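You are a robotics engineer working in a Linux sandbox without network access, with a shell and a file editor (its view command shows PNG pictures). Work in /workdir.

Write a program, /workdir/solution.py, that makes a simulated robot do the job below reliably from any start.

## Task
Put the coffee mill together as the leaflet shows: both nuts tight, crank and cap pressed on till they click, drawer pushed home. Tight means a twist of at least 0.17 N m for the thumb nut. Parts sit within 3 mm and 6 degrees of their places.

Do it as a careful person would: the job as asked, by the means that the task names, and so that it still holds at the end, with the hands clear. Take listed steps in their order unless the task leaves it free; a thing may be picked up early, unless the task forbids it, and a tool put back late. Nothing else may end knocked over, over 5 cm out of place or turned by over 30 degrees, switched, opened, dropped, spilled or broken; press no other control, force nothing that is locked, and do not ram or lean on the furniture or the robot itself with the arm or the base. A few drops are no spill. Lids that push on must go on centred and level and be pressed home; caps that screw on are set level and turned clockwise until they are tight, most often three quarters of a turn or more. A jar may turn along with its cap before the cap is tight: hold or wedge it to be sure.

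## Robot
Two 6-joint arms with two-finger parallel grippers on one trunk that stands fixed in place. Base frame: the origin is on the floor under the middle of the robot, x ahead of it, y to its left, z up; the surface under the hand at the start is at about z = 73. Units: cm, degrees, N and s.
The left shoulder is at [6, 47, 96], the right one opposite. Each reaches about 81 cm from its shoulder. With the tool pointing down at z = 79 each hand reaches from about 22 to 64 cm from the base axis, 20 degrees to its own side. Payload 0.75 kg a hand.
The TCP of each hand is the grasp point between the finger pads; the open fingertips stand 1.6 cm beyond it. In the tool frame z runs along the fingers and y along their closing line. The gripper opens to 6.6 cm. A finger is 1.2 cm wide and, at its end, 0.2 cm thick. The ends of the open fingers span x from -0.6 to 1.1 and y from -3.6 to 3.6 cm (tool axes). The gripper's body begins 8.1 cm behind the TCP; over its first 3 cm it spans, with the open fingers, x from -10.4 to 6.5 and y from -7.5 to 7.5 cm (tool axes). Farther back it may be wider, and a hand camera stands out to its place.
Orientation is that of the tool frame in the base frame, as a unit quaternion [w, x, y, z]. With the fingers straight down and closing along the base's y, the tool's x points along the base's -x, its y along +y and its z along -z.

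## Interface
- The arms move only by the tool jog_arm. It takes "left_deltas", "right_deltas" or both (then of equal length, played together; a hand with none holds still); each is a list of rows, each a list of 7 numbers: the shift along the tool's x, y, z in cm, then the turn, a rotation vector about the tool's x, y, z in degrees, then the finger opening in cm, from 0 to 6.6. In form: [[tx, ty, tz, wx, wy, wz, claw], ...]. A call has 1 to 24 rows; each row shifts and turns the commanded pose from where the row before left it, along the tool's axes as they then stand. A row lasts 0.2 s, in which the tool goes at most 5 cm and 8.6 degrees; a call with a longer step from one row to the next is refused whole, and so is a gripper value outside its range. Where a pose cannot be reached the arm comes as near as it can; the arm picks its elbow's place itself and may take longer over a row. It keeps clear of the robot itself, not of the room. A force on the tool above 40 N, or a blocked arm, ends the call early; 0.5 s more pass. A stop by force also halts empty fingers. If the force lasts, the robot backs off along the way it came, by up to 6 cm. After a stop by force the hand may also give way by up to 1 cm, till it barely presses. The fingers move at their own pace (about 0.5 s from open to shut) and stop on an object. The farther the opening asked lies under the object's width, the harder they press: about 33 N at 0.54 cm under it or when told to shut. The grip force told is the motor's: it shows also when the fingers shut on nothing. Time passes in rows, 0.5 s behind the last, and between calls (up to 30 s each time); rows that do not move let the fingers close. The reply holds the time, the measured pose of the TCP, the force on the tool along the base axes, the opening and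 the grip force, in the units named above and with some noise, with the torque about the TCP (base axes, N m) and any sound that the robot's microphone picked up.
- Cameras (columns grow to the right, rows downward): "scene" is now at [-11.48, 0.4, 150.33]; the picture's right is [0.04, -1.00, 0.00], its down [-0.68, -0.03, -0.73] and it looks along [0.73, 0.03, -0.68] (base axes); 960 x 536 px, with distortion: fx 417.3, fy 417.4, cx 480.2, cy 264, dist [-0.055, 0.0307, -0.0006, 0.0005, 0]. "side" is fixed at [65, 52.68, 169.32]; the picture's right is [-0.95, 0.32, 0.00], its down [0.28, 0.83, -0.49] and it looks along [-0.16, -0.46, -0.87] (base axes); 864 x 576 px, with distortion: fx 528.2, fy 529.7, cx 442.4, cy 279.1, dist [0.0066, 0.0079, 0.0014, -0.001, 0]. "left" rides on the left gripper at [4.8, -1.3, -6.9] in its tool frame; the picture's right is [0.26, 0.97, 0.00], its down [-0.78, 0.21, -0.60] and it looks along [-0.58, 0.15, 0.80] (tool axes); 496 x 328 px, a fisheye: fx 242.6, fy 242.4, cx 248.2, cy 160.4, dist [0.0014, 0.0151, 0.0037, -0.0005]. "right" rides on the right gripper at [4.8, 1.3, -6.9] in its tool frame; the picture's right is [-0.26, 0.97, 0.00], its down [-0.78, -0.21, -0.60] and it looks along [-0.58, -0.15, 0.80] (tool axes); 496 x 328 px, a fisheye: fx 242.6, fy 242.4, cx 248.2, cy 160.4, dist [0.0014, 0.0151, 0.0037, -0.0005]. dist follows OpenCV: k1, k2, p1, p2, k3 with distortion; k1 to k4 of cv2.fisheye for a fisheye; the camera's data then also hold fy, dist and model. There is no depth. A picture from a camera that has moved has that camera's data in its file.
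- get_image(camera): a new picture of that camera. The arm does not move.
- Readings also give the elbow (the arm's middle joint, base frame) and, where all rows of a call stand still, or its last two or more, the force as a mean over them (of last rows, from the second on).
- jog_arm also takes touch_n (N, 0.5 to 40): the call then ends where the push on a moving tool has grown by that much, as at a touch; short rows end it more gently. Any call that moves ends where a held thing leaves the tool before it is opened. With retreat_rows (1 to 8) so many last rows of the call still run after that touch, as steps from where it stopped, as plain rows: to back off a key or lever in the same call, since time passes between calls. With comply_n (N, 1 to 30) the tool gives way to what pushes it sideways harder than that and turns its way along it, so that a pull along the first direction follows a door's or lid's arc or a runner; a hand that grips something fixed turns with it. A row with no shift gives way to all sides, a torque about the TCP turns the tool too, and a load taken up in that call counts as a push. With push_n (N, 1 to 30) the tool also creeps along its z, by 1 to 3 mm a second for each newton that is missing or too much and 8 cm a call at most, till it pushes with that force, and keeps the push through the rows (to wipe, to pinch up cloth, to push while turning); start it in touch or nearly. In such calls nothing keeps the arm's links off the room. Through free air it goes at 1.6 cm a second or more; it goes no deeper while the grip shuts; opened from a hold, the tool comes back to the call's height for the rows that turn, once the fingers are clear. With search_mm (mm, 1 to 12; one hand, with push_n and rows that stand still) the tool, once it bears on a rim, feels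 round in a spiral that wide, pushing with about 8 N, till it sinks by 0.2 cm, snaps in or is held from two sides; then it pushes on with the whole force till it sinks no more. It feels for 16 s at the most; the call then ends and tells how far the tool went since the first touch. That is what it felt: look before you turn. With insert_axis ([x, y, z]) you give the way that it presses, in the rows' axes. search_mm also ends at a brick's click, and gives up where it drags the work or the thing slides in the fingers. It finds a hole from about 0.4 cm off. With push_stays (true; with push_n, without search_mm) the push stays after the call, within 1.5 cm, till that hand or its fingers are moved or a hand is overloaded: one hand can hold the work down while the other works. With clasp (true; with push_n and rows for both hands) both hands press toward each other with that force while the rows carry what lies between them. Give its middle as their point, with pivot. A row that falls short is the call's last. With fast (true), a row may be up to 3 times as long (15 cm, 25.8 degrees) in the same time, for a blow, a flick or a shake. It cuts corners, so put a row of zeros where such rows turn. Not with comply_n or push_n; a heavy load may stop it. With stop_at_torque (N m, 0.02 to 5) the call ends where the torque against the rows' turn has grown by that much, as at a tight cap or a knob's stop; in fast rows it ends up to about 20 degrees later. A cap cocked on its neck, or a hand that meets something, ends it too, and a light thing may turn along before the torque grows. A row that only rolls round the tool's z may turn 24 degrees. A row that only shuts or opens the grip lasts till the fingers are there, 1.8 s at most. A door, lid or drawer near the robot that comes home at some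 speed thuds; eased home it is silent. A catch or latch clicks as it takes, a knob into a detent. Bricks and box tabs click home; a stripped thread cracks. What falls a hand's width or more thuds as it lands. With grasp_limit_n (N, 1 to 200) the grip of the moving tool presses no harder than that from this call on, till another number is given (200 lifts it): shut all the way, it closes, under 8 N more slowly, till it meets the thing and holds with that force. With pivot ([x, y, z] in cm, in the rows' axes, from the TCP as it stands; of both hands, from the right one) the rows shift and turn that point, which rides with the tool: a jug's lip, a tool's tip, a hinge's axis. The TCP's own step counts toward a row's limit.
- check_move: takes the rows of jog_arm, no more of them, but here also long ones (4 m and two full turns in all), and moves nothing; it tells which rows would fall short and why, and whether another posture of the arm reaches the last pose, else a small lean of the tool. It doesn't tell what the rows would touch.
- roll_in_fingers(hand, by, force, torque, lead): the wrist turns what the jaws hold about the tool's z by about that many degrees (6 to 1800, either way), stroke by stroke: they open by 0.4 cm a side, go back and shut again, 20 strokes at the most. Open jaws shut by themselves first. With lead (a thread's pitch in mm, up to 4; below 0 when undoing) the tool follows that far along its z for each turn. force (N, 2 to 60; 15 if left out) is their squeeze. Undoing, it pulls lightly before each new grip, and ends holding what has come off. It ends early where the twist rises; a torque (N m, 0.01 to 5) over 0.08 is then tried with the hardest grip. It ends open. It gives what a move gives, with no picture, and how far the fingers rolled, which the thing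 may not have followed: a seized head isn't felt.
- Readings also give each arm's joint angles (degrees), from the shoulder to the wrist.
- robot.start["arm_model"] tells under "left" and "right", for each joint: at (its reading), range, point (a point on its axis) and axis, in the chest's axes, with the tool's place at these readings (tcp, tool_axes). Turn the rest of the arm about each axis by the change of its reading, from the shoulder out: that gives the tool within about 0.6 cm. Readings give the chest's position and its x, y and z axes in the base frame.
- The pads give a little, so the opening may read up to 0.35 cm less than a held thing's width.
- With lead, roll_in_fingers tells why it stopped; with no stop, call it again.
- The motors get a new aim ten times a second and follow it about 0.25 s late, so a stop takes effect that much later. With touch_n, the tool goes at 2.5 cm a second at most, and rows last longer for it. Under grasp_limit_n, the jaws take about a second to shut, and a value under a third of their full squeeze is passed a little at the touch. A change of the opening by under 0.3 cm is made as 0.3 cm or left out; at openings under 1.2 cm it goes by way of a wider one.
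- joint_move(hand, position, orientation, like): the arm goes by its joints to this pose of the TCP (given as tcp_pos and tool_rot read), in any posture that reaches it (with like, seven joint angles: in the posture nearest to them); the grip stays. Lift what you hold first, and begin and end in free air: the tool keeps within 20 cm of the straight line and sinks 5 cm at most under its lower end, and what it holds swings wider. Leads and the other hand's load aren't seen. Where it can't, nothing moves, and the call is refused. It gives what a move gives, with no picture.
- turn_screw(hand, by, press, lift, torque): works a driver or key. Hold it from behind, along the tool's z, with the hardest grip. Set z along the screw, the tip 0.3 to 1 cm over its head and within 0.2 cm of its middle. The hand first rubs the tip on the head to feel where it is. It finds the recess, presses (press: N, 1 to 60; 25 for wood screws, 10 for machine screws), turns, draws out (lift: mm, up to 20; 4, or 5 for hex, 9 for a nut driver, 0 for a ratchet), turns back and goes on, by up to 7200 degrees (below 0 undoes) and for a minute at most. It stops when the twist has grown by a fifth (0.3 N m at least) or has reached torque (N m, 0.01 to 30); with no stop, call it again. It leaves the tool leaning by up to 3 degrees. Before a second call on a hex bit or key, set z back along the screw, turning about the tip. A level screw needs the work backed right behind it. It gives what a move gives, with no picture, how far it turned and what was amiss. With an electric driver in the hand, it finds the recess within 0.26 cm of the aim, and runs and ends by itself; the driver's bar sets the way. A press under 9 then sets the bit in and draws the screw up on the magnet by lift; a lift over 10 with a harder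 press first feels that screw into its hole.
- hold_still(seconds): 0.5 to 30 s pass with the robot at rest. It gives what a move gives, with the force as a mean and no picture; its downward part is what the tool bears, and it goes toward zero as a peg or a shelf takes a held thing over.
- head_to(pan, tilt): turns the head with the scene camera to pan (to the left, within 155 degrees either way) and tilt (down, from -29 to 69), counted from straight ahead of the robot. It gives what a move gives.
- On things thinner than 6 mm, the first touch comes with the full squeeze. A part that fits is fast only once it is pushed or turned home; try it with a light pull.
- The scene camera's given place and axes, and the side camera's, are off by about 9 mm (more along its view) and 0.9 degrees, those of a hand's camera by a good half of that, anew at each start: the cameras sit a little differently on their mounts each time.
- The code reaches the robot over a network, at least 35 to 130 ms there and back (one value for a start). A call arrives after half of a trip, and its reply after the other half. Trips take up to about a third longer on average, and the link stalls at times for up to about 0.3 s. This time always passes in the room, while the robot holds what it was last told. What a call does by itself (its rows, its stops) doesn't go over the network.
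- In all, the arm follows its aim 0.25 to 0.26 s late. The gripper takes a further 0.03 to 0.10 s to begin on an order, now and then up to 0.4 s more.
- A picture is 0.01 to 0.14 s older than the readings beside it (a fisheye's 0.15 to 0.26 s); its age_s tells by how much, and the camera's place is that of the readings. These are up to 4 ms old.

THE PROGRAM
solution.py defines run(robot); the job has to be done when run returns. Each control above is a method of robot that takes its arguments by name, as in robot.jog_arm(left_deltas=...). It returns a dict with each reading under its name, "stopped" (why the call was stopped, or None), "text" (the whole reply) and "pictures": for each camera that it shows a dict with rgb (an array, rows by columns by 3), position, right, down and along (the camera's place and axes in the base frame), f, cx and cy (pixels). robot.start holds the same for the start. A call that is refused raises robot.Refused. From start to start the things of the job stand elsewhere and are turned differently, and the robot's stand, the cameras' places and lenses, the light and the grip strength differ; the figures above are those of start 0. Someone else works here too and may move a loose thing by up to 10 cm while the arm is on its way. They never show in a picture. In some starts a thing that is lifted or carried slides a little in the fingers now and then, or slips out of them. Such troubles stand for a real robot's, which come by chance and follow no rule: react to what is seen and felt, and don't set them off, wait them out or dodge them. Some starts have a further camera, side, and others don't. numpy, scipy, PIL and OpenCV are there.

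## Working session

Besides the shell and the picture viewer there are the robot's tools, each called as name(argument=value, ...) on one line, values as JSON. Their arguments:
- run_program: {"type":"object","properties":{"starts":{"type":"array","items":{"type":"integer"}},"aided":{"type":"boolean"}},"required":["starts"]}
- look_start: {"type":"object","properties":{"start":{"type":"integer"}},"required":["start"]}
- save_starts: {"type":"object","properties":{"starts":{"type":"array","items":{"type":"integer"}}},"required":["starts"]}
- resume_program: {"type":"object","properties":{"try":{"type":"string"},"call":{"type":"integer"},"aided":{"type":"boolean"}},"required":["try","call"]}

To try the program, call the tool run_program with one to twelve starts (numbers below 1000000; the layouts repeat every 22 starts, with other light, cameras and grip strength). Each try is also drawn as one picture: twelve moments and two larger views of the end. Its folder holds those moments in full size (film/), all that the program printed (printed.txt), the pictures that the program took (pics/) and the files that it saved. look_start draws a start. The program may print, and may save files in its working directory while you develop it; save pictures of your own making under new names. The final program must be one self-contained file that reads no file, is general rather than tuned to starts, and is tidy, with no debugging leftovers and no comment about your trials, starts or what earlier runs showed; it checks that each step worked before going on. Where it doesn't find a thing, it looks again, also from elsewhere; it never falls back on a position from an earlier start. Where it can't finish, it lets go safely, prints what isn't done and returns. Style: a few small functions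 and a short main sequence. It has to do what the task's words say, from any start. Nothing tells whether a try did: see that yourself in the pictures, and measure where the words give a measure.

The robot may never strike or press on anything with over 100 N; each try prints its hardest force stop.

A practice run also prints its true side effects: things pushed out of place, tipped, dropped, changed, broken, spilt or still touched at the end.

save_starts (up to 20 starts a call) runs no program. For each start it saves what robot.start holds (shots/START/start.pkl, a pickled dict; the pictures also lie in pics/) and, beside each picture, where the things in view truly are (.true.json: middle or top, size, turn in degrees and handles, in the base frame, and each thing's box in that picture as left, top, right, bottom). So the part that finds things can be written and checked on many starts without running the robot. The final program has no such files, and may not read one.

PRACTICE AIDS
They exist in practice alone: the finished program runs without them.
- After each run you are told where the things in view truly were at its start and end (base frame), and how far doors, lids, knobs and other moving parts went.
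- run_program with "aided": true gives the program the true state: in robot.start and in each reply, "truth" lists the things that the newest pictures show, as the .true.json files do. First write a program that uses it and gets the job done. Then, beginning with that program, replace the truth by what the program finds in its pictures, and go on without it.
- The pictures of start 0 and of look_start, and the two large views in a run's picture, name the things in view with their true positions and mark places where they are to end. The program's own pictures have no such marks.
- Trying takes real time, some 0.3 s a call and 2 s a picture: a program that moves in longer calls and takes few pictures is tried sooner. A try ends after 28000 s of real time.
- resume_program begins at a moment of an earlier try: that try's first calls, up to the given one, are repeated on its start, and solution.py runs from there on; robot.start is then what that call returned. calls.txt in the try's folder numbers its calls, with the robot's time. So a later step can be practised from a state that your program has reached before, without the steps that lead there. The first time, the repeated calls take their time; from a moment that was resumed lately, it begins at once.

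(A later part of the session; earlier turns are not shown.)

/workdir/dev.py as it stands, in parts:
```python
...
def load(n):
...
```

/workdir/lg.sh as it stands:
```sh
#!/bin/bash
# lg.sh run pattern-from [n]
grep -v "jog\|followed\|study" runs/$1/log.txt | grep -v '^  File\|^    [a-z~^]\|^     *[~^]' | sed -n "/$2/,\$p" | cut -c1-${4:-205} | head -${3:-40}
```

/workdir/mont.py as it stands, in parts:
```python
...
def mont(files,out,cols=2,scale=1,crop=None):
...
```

```bash
cd /workdir; ./lg.sh 036_start1 "CHECKPOINT 11 " 90 230
```

```text
 860 1560  146 CHECKPOINT 11 call 860
 860 1560  146 > locate 
 873 1577  148   identify grounds drawer True sup 0.62 [39.9   8.17 73.95] tilt 20.6@180 yaw 176.5 true [-15.9  18.1   1.5] tilt 21 yaw 176.0 err [ 0.28  0.17 -0.13]
 873 1577  148 > fetch 
 873 1577  149 > pick left grounds drawer tilt 21 az -17 ^ depth 0.90
 885 1588  149   eased True 5 [-0.03 -0.09 -1.05] left [-0.09  0.05 -0.04  0.02  0.08 -0.1 ]
 888 1592  149 > set_down 
 898 1604  150   eased False 5 [ 0.05 -0.21 -1.4 ] left [ 0.06  0.07 -0.49  0.06  0.07  0.17]
 898 1604  150 > let_go 
 901 1607  150 > locate 
 910 1620  152   identify grounds drawer True sup 0.58 [28.48  5.   73.13] tilt 0.8@-28 yaw 29.8 true [-23.9   4.3   0.4] tilt 0 yaw 29.0 err [0.12 0.24 0.13]
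 910 1620  152 > pick right grounds drawer tilt 19 az 121 ^ depth 0.90
 922 1630  152   eased True 5 [-0.1   0.02 -0.98] left [ 0.11  0.    0.04  0.   -0.26  0.08]
 925 1633  153 > insert 
 929 1639  153 > pass_gate 8.57
 934 1646  154   measure grounds drawer off [-10.1    0.12   0.55   1.31   0.22   0.08] sup 0.51 box 0.49 lean [-0.  0.] mill [ 0.13  0.07 -0.89] true [-12.6  -0.2   3.4] tilt 1 yaw -91.0 err [-0.18  0.17  0.08]
 939 1651  154   eased True 5 [ 1.18 -0.07 -0.25] left [-0.01  0.   -0.05 -0.08  0.04 -0.03]
 941 1653  154   measure grounds drawer off [-8.96  0.02  0.26  0.27  0.07 -0.12] sup 0.50 box 0.50 lean [-0.  0.] mill [ 0.17  0.09 -0.73] true [-11.5  -0.2   3.2] tilt 3 yaw -91.0 err [-0.14  0.17 -0.03]
 947 1661  154   eased False 6 [ 0.89  0.02 -0.36] left [ 0.52 -0.21  0.19 -0.18 -0.03 -0.23]
 949 1664  155   measure grounds drawer off [-8.58  0.23 -0.    0.02 -0.73  0.65] sup 0.43 box 0.48 lean [-0.  0.] mill [ 0.17  0.14 -0.72] true [-11.2   0.    2.8] tilt 4 yaw -91.0 err [-0.08  0.11  0.  ]
 952 1669  156   measure grounds drawer off [-9.92  0.17  0.77 -0.77 -1.19  0.64] sup 0.45 box 0.48 lean [-0.  0.] mill [ 0.15  0.14 -0.86] true [-12.5  -0.    3.5] tilt 4 yaw -91.0 err [-0.14  0.07  0.02]
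 957 1673  156   eased True 5 [ 1.   -0.12 -0.47] left [ 0.05  0.05 -0.01 -0.1  -0.04  0.14]
 959 1675  156   measure grounds drawer off [-8.97 -0.07  0.33 -1.63 -0.9  -0.65] sup 0.49 box 0.50 lean [-0.  0.] mill [ 0.15  0.17 -0.81] true [-11.6  -0.1   3.1] tilt 2 yaw -92.0 err [-0.08  0.09  0.01]
 964 1681  156   eased False 5 [ 0.9   0.27 -0.43] left [ 0.71 -0.24  0.18 -0.08 -0.12 -0.17]
 966 1684  157   measure grounds drawer off [-8.68  0.31  0.05 -0.62 -2.07  0.17] sup 0.50 box 0.51 lean [-0.  0.] mill [ 0.15  0.2  -0.79] true [-11.4   0.3   2.8] tilt 2 yaw -91.0 err [-0.03 -0.03 -0.08]
 969 1689  157   measure grounds drawer off [-9.72 -0.09  0.62 -0.75 -0.59 -0.  ] sup 0.52 box 0.48 lean [-0.  0.] mill [ 0.18  0.2  -0.6 ] true [-12.3  -0.1   3.4] tilt 1 yaw -91.0 err [-0.12  0.06  0.  ]
 978 1696  158   eased True 9 [ 0.8   0.14 -0.32] left [-0.13  0.06 -0.1   0.19  0.23  0.39]
 980 1699  158   measure grounds drawer off [-8.65  0.22  0.42 -0.64  0.02  0.04] sup 0.50 box 0.49 lean [-0.  0.] mill [ 0.11  0.13 -0.62] true [-11.4   0.    3.2] tilt 1 yaw -92.0 err [0.07 0.21 0.07]
 988 1710  158   eased False 8 [ 0.58 -0.32 -0.52] left [ 0.4  -0.26 -0.   -0.49 -0.09  0.39]
 990 1712  159   measure grounds drawer off [-8.52  0.05 -0.25  0.08  0.81 -0.69] sup 0.46 box 0.50 lean [-0.  0.] mill [ 0.09  0.14 -0.82] true [-11.2  -0.1   2.8] tilt 2 yaw -93.0 err [ 0.03  0.15 -0.07]
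 993 1717  159   measure grounds drawer off [-9.95  0.08  0.82 -0.34 -1.51  0.54] sup 0.47 box 0.48 lean [-0.  0.] mill [ 0.18  0.13 -0.8 ] true [-12.6  -0.1   3.4] tilt 3 yaw -91.0 err [-0.08  0.1   0.14]
1000 1723  160   eased True 7 [ 1.03 -0.03 -0.52] left [-0.07 -0.04  0.04 -0.41 -0.16  0.05]
1002 1725  160   measure grounds drawer off [-8.83  0.11  0.18  0.37  0.1   0.09] sup 0.47 box 0.50 lean [-0.  0.] mill [ 0.17  0.13 -0.83] true [-11.4   0.    3.1] tilt 1 yaw -91.0 err [-0.1   0.02 -0.02]
1008 1734  160   eased False 6 [ 0.76  0.24 -0.28] left [ 0.33 -0.09  0.04  0.14  0.12  0.14]
1010 1736  161   measure grounds drawer off [-8.59  0.37  0.08 -0.99 -1.17  0.37] sup 0.44 box 0.48 lean [-0.  0.] mill [ 0.29  0.23 -1.47] true [-11.2   0.    2.9] tilt 3 yaw -92.0 err [-0.1   0.2  -0.05]
1013 1741  161   measure grounds drawer off [-9.69  0.09  0.72  0.73 -0.61  0.31] sup 0.48 box 0.48 lean [-0.  0.] mill [ 0.28  0.23 -1.64] true [-12.3  -0.2   3.5] tilt 2 yaw -92.0 err [-0.09  0.06  0.03]
1021 1749  161   eased True 8 [ 0.77 -0.04 -0.42] left [ 0.03 -0.   -0.01  0.13 -0.02 -0.03]
1023 1751  162   measure grounds drawer off [-8.95 -0.02  0.2  -0.36 -0.04 -0.02] sup 0.48 box 0.49 lean [-0.  0.] mill [ 0.28  0.24 -1.64] true [-11.6  -0.2   3.1] tilt 2 yaw -92.0 err [-0.03  0.03 -0.03]
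1029 1758  162   eased False 6 [ 0.87 -0.24 -0.3 ] left [ 0.56 -0.14  0.14 -0.   -0.31  0.41]
1031 1761  163   measure grounds drawer off [-8.46  0.12  0.06 -1.66 -0.38 -0.14] sup 0.47 box 0.51 lean [-0.  0.] mill [ 0.19  0.18 -1.77] true [-11.2  -0.3   2.8] tilt 2 yaw -93.0 err [0.04 0.26 0.09]
1031 1761  163 TROUBLE in pass_gate the grounds drawer would not go on
1031 1761  163 TROUBLE in insert the grounds drawer would not go on
1031 1761  163 > recover 
1036 1771  163 > set_down 
1046 1786  163   eased False 5 [-0.13 -0.04 -1.68] left [-0.12 -0.21 -0.71 -0.57  0.08 -0.09]
1046 1786  163 > let_go 
1051 1792  163 > locate 
1060 1804  165   identify grounds drawer True sup 0.61 [31.86  5.75 72.83] tilt 0.6@17 yaw -0.5 true [-23.5   3.9   0.4] tilt 0 yaw -1.0 err [ 0.03  0.09 -0.09]
1060 1804  165 > fetch 
1061 1807  165 > pick right grounds drawer tilt 18 az 91 ^ depth 0.90
1071 1815  166   eased True 4 [-0.05 -0.05 -1.03] left [ 0.02 -0.12 -0.07 -0.02 -0.02 -0.24]
1074 1818  166 > insert 
1078 1827  166 > pass_gate 8.57
1084 1835  167   measure grounds drawer off [-10.07   0.26  -0.02  -0.74   3.27   0.3 ] sup 0.54 box 0.45 lean [-0.  0.] mill [ 0.23  0.19 -2.02] true [-12.5  -0.1   3.2] tilt 5 yaw -92.0 err [-0.13  0.1   0.  ]
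1099 1848  168   eased True 15 [ 1.15 -0.03  0.32] left [ 0.04 -0.03 -0.01  0.17  0.24  0.14]
1101 1850  168   measure grounds drawer off [-8.93  0.23  0.3  -0.97 -0.4  -0.07] sup 0.56 box 0.45 lean [-0.  0.] mill [ 0.22  0.24 -2.01] true [-11.5  -0.1   3.2] tilt 3 yaw -92.0 err [-0.13  0.1  -0.06]
1108 1860  168   eased False 7 [ 0.86 -0.01 -0.39] left [ 0.47 -0.08  0.21 -0.06 -0.28  0.13]
1110 1863  169   measure grounds drawer off [-8.61  0.25  0.04 -0.87 -0.96  0.43] sup 0.45 box 0.45 lean [-0.  0.] mill [ 0.29  0.26 -1.95] true [-11.1   0.    2.8] tilt 4 yaw -92.0 err [-0.22 -0.02  0.03]
1113 1867  169   measure grounds drawer off [-9.69 -0.01  0.6  -0.95 -0.6  -0.85] sup 0.48 box 0.46 lean [-0.  0.] mill [ 0.25  0.25 -1.85] true [-12.3  -0.1   3.4] tilt 2 yaw -93.0 err [-0.08 -0.    0.03]
1123 1874  170   eased True 10 [ 0.77  0.25 -0.3 ] left [-0.    0.06  0.    0.08 -0.1   0.3 ]
1125 1876  170   measure grounds drawer off [-8.89  0.37  0.4   0.5  -1.09 -0.22] sup 0.50 box 0.46 lean [-0.  0.] mill [ 0.21  0.21 -1.99] true [-11.5  -0.    3.2] tilt 1 yaw -92.0 err [-0.11  0.1  -0.01]
1130 1883  170   eased False 5 [ 0.83 -0.01 -0.5 ] left [ 0.63 -0.31  0.13  0.04 -0.13 -0.4 ]
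1132 1886  171   measure grounds drawer off [-8.7   0.66  0.14  0.4  -1.88  0.65] sup 0.52 box 0.48 lean [-0.  0.] mill [ 0.21  0.26 -2.07] true [-11.3   0.3   2.8] tilt 3 yaw -92.0 err [-0.14  0.01  0.04]
1135 1892  171   measure grounds drawer off [-9.87  0.34  0.53  0.68 -0.56 -0.15] sup 0.54 box 0.47 lean [-0.  0.] mill [ 0.23  0.23 -1.98] true [-12.4  -0.    3.3] tilt 2 yaw -92.0 err [-0.17  0.09  0.06]
1142 1897  172   eased True 7 [ 0.95 -0.11 -0.23] left [-0.04 -0.04 -0.01  0.07  0.17  0.07]
1144 1899  172   measure grounds drawer off [-8.87  0.29  0.24 -0.42 -0.17  0.37] sup 0.54 box 0.47 lean [-0.  0.] mill [ 0.21  0.26 -1.98] true [-11.4  -0.1   3.1] tilt 3 yaw -92.0 err [-0.16  0.12  0.  ]
1149 1906  172   eased False 5 [ 0.8  -0.23 -0.34] left [ 0.52 -0.19  0.   -0.14 -0.11 -0.25]
1151 1909  173   measure grounds drawer off [-8.6   0.21  0.1   0.61 -1.2   0.04] sup 0.52 box 0.45 lean [-0.  0.] mill [ 0.23  0.28 -2.01] true [-11.2  -0.1   2.9] tilt 3 yaw -92.0 err [-0.12  0.03 -0.04]
1154 1914  173   measure grounds drawer off [-9.89  0.29  0.8  -0.02 -0.34 -0.4 ] sup 0.55 box 0.43 lean [-0.  0.] mill [ 0.23  0.24 -1.87] true [-12.4  -0.    3.6] tilt 3 yaw -92.0 err [-0.18  0.11  0.04]
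1159 1917  174   eased True 5 [ 0.97 -0.05 -0.5 ] left [ 0.08  0.02  0.06 -0.09 -0.05  0.09]
1161 1919  174   measure grounds drawer off [-8.96  0.19  0.17 -0.15  0.19  0.16] sup 0.54 box 0.46 lean [-0.  0.] mill [ 0.2   0.28 -2.04] true [-11.5  -0.1   3.1] tilt 3 yaw -92.0 err [-0.13  0.02 -0.03]
1166 1926  174   eased False 5 [ 0.9   0.32 -0.27] left [ 0.68 -0.18  0.21  0.05 -0.39  0.23]
1168 1929  175   measure grounds drawer off [-8.76  0.84 -0.01 -0.39 -0.25  0.02] sup 0.47 box 0.49 lean [-0.  0.] mill [ 0.24  0.23 -2.07] true [-11.3   0.4   2.8] tilt 4 yaw -92.0 err [-0.14  0.17  0.04]
1171 1935  176   measure grounds drawer off [-9.84  0.09  0.75  0.4  -1.23 -0.42] sup 0.53 box 0.45 lean [-0.  0.] mill [ 0.28  0.21 -1.87] true [-12.4  -0.2   3.4] tilt 3 yaw -92.0 err [-0.17  0.11  0.1 ]
1176 1938  176   eased True 5 [ 0.93  0.14 -0.45] left [ 0.03 -0.07 -0.02 -0.24  0.01 -0.02]
1178 1940  176   measure grounds drawer off [-8.92  0.24  0.31 -0.18 -0.44 -0.01] sup 0.52 box 0.45 lean [-0.  0.] mill [ 0.27  0.22 -1.93] true [-11.5  -0.1   3.1] tilt 3 yaw -92.0 err [-0.12  0.11  0.03]
1185 1950  176   eased False 7 [ 0.85 -0.33 -0.41] left [ 0.54 -0.22  0.14  0.13 -0.05 -0.79]
1187 1952  177   measure grounds drawer off [-8.6   0.25  0.12 -1.32 -1.71  1.78] sup 0.48 box 0.46 lean [-0.  0.] mill [ 0.3   0.21 -1.96] true [-11.2  -0.2   2.8] tilt 4 yaw -91.0 err [-0.14  0.06  0.03]
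1187 1952  177 TROUBLE in pass_gate the grounds drawer would not go on
1187 1952  177 TROUBLE in insert the grounds drawer would not go on
1187 1952  177 > recover 
1193 1962  177 > set_down 
1203 1974  177   eased False 5 [-0.22 -0.1  -1.73] left [-0.06 -0.04 -0.74 -0.09  0.21 -0.08]
1203 1974  177 > let_go 
1208 1979  177 > locate 
1217 1990  179   identify grounds drawer True sup 0.60 [31.87  5.55 72.86] tilt 0.5@14 yaw -1.1 true [-23.5   3.6   0.4] tilt 0 yaw -1.0 err [-0.15  0.08 -0.08]
1217 1990  179 > fetch 
1218 1992  180 > pick right grounds drawer tilt 18 az 90 ^ depth 0.90
1227 1999  180   eased True 3 [-0.06 -0.07 -0.94] left [ 0.03 -0.01 -0.04  0.2  -0.15 -0.14]
1230 2002  180 > insert 
```

```bash
cd /workdir; ls runs/036_start1/pics | tail -5; ls runs/036_start1/pics | wc -l; ls runs/036_start1/o_1[01]*; python3 -c "
import json
for t in json.load(open('shots/1/pics/000_scene.true.json'))['things']:
    if 'drawer' in t['name'] or 'box' in t['name']: print(t)
"; grep -n "" runs/036_start1/calls.txt | sed -n 1105,1112p | cut -c1-200
```

```text
989_left.png
995_right.json
995_right.png
996_left.json
996_left.png
870
runs/036_start1/o_1002_measure.jpg
runs/036_start1/o_1010_measure.jpg
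runs/036_start1/o_1013_measure.jpg
runs/036_start1/o_1023_measure.jpg
runs/036_start1/o_1031_measure.jpg
runs/036_start1/o_1060_locate.jpg
runs/036_start1/o_1074_study.jpg
runs/036_start1/o_1083_study.jpg
runs/036_start1/o_1084_measure.jpg
runs/036_start1/o_1101_measure.jpg
runs/036_start1/o_1109_study.jpg
runs/036_start1/o_1110_measure.jpg
runs/036_start1/o_1113_measure.jpg
runs/036_start1/o_1125_measure.jpg
runs/036_start1/o_1132_measure.jpg
runs/036_start1/o_1135_measure.jpg
runs/036_start1/o_1144_measure.jpg
runs/036_start1/o_1151_measure.jpg
runs/036_start1/o_1154_measure.jpg
runs/036_start1/o_1161_measure.jpg
runs/036_start1/o_1168_measure.jpg
runs/036_start1/o_1171_measure.jpg
runs/036_start1/o_1178_measure.jpg
runs/036_start1/o_1186_study.jpg
runs/036_start1/o_1187_measure.jpg
{'name': 'grounds drawer', 'centre': [39.9, 14.0, 76.0], 'size': [6.6, 11.3, 3.9], 'yaw': 177.0, 'tilt': 22, 'foot_top_z': [72.8, 79.1], 'box': [351, 287, 406, 321]}
{'name': 'mill box', 'centre': [55.5, -4.5, 79.1], 'size': [12.8, 12.8, 9.3], 'yaw': -90.0, 'tilt': 0, 'foot_top_z': [74.5, 83.8], 'box': [427, 204, 486, 267]}
1105:1105 1821.6 s jog_arm
1106:1106 1822.6 s jog_arm
1107:1107 1823.5 s jog_arm
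1108:1108 1824.5 s jog_arm
1109:1109 1824.8 s get_image
1110:1110 1825.2 s get_image
1111:1111 1827.3 s jog_arm
1112:1112 1827.6 s get_image
```

View /workdir/runs/036_start1/o_1110_measure.jpg

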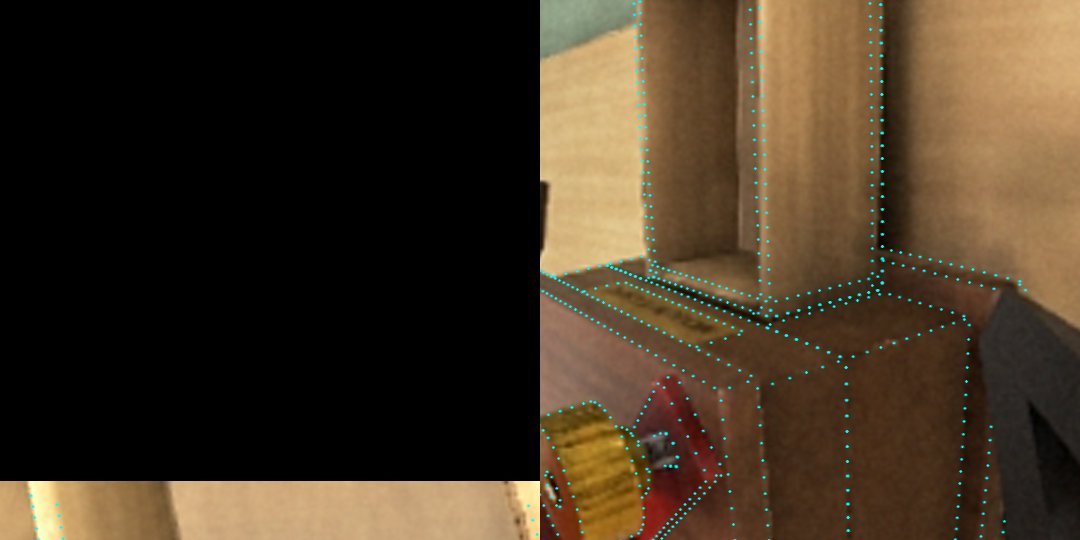

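```bash
cd /workdir; cat mont.py; python3 -c "
from PIL import Image
import numpy as np
a=[Image.open('runs/036_start1/pics/%s.png'%n).resize((992,656),Image.BICUBIC) for n in ('1109_right','1110_left')]
Image.fromarray(np.concatenate([np.array(x) for x in a],1)).save('v/a.jpg',quality=88)"
```

```text
import sys
from PIL import Image
def mont(files,out,cols=2,scale=1,crop=None):
    ims=[Image.open(f).convert('RGB') if isinstance(f,str) else (Image.fromarray(f) if not isinstance(f,Image.Image) else f) for f in files]
    if crop: ims=[i.crop(crop) for i in ims]
    ims=[i.resize((int(i.width*scale),int(i.height*scale)),Image.LANCZOS) for i in ims]
    w=max(i.width for i in ims);h=max(i.height for i in ims)
    rows=(len(ims)+cols-1)//cols
    M=Image.new('RGB',(w*cols,h*rows))
    for k,i in enumerate(ims): M.paste(i,((k%cols)*w,(k//cols)*h))
    M.save(out)
if __name__=='__main__':
    mont(sys.argv[4:],sys.argv[1],int(sys.argv[2]),float(sys.argv[3]))Traceback (most recent call last):
  File "<string>", line 4, in <module>
    a=[Image.open('runs/036_start1/pics/%s.png'%n).resize((992,656),Image.BICUBIC) for n in ('1109_right','1110_left')]
       ~~~~~~~~~~^^^^^^^^^^^^^^^^^^^^^^^^^^^^^^^^^
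    fp = builtins.open(filename, "rb")
FileNotFoundError: [Errno 2] No such file or directory: 'runs/036_start1/pics/1109_right.png'
```

View /workdir/v/a.jpg

```text
The path /workdir/v/a.jpg does not exist. Please provide a valid path.
```

```bash
cd /workdir; ls runs/036_start1/pics | grep "^1[01][01]" | head -30; python3 -c "
import json;print(json.load(open('runs/036_start1/pics/995_right.json')))"
```

```text
1003_right.json
1003_right.png
1004_left.json
1004_left.png
1006_right.json
1006_right.png
1007_left.json
1007_left.png
1014_right.json
1014_right.png
1015_left.json
1015_left.png
1110_scene.json
1110_scene.png
1113_left.json
1113_left.png
1117_left.json
1117_left.png
{'position': [40.64, -5.42, 86.15], 'right': [-0.254, -0.9647, -0.0688], 'down': [-0.9182, 0.2182, 0.3305], 'along': [-0.3038, 0.1471, -0.9413], 'f': 242.6, 'cx': 248.2, 'cy': 160.4, 'fy': 242.4, 'dist': [0.0014, 0.0151, 0.0037, -0.0005], 'model': 'fisheye', 'age_s': 0.192}
```

```bash
cd /workdir; ls runs/036_start1/pics/*.png | sed 's/.*\///' | sort -n | awk 'NR>300' | tr '\n' ' ' | cut -c1-1500; python3 mont.py v/a.jpg 2 2 runs/036_start1/pics/1003_right.png runs/036_start1/pics/1004_left.png
```

```text
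1167_right.png 1168_left.png 1170_right.png 1171_left.png 1182_right.png 1183_left.png 1189_right.png 1190_left.png 1192_right.png 1193_left.png 1201_right.png 1202_left.png 1208_right.png 1209_left.png 1211_right.png 1212_left.png 1218_right.png 1219_left.png 1225_right.png 1226_left.png 1228_right.png 1229_left.png 1235_right.png 1236_left.png 1244_right.png 1245_left.png 1269_scene.png 1272_left.png 1276_left.png 1281_right.png 1283_right.png 1289_right.png 1298_right.png 1299_left.png 1305_right.png 1306_left.png 1311_right.png 1312_left.png 1314_right.png 1315_left.png 1322_right.png 1323_left.png 1329_right.png 1330_left.png 1332_right.png 1333_left.png 1340_right.png 1341_left.png 1349_right.png 1350_left.png 1351_right.png 1352_left.png 1363_right.png 1364_left.png 1365_right.png 1366_left.png 1391_right.png 1394_left.png 1395_right.png 1402_scene.png 1405_scene.png 1408_left.png 1410_left.png 1413_left.png 1416_left.png 1420_right.png 1422_right.png 1424_right.png 1426_right.png 1429_scene.png 1434_left.png 1439_left.png 1443_scene.png 1446_left.png 1448_left.png 1451_left.png 1453_left.png 1458_right.png 1460_right.png 1462_right.png 1464_right.png 1468_scene.png 1472_left.png 1478_left.png 1482_scene.png 1485_left.png 1487_left.png 1489_left.png 1491_left.png 1495_right.png 1497_right.png 1499_right.png 1501_right.png 1504_scene.png 1509_left.png 1515_left.png 1521_scene.png 1526_left.png 1531_left.png 1535_scene.png 1538_left.png 1541_left.png 1546_left.png 1548_l
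```

View /workdir/v/a.jpg

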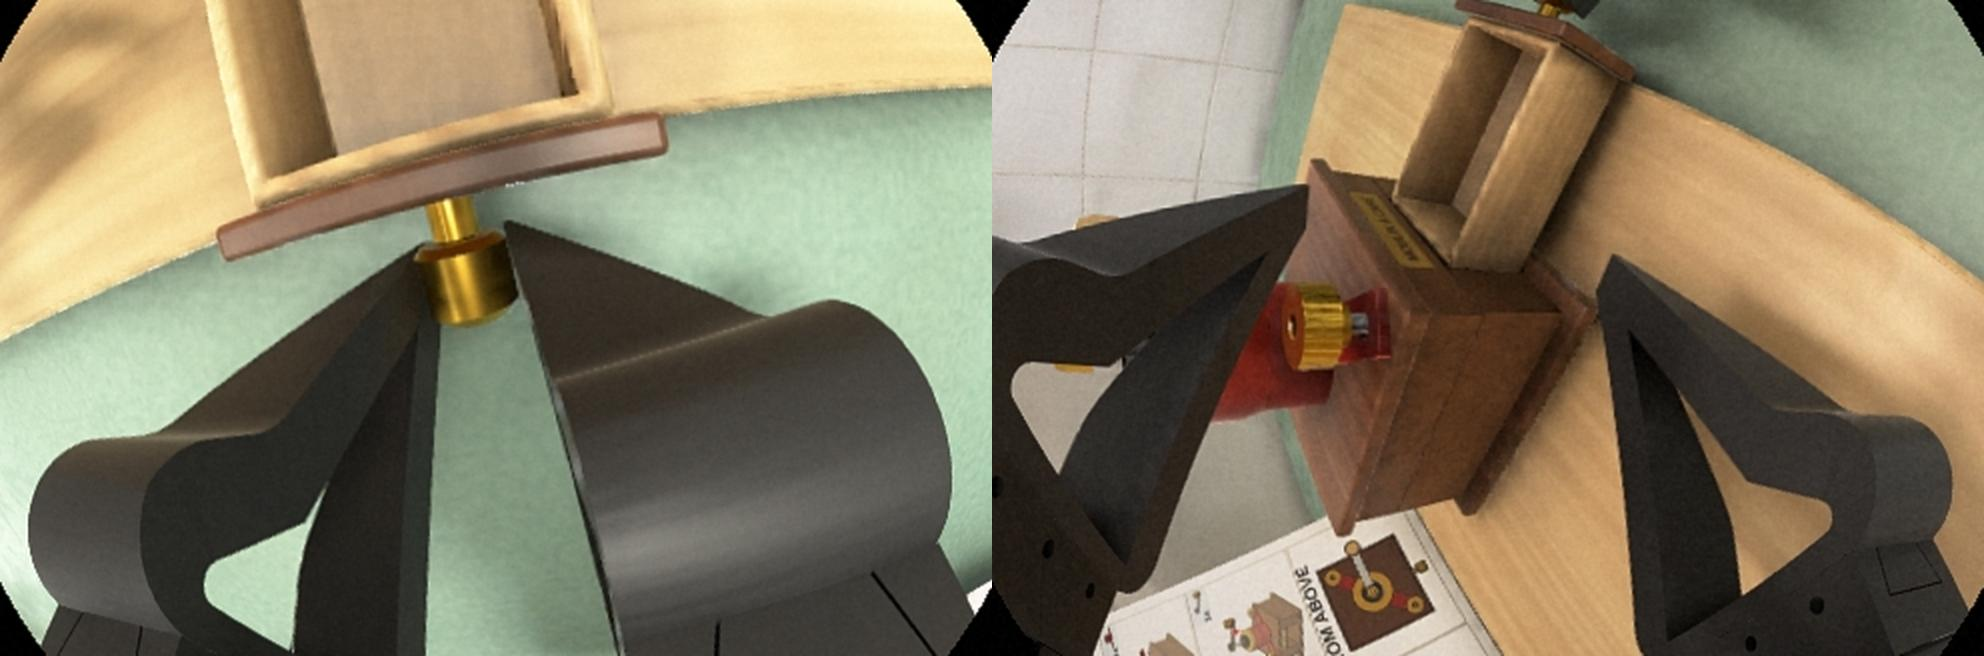

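```bash
cd /workdir; python3 - <<'E'
from PIL import Image
from mont import mont
import glob
fs=sorted(glob.glob('runs/036_start1/pics/*_left.png'),key=lambda f:int(f.split('/')[-1].split('_')[0]))
ns=[int(f.split('/')[-1].split('_')[0]) for f in fs]
print([n for n in ns if 960<n<1370])
sel=[996,1004,1168,1190]
mont(['runs/036_start1/pics/%d_left.png'%n for n in sel],'v/a.jpg',2,6,crop=(175,70,325,190))
E
```

```text
[989, 996, 1004, 1007, 1015, 1022, 1025, 1036, 1046, 1049, 1058, 1066, 1069, 1079, 1087, 1113, 1117, 1141, 1158, 1168, 1171, 1183, 1190, 1193, 1202, 1209, 1212, 1219, 1226, 1229, 1236, 1245, 1272, 1276, 1299, 1306, 1312, 1315, 1323, 1330, 1333, 1341, 1350, 1352, 1364, 1366]
```

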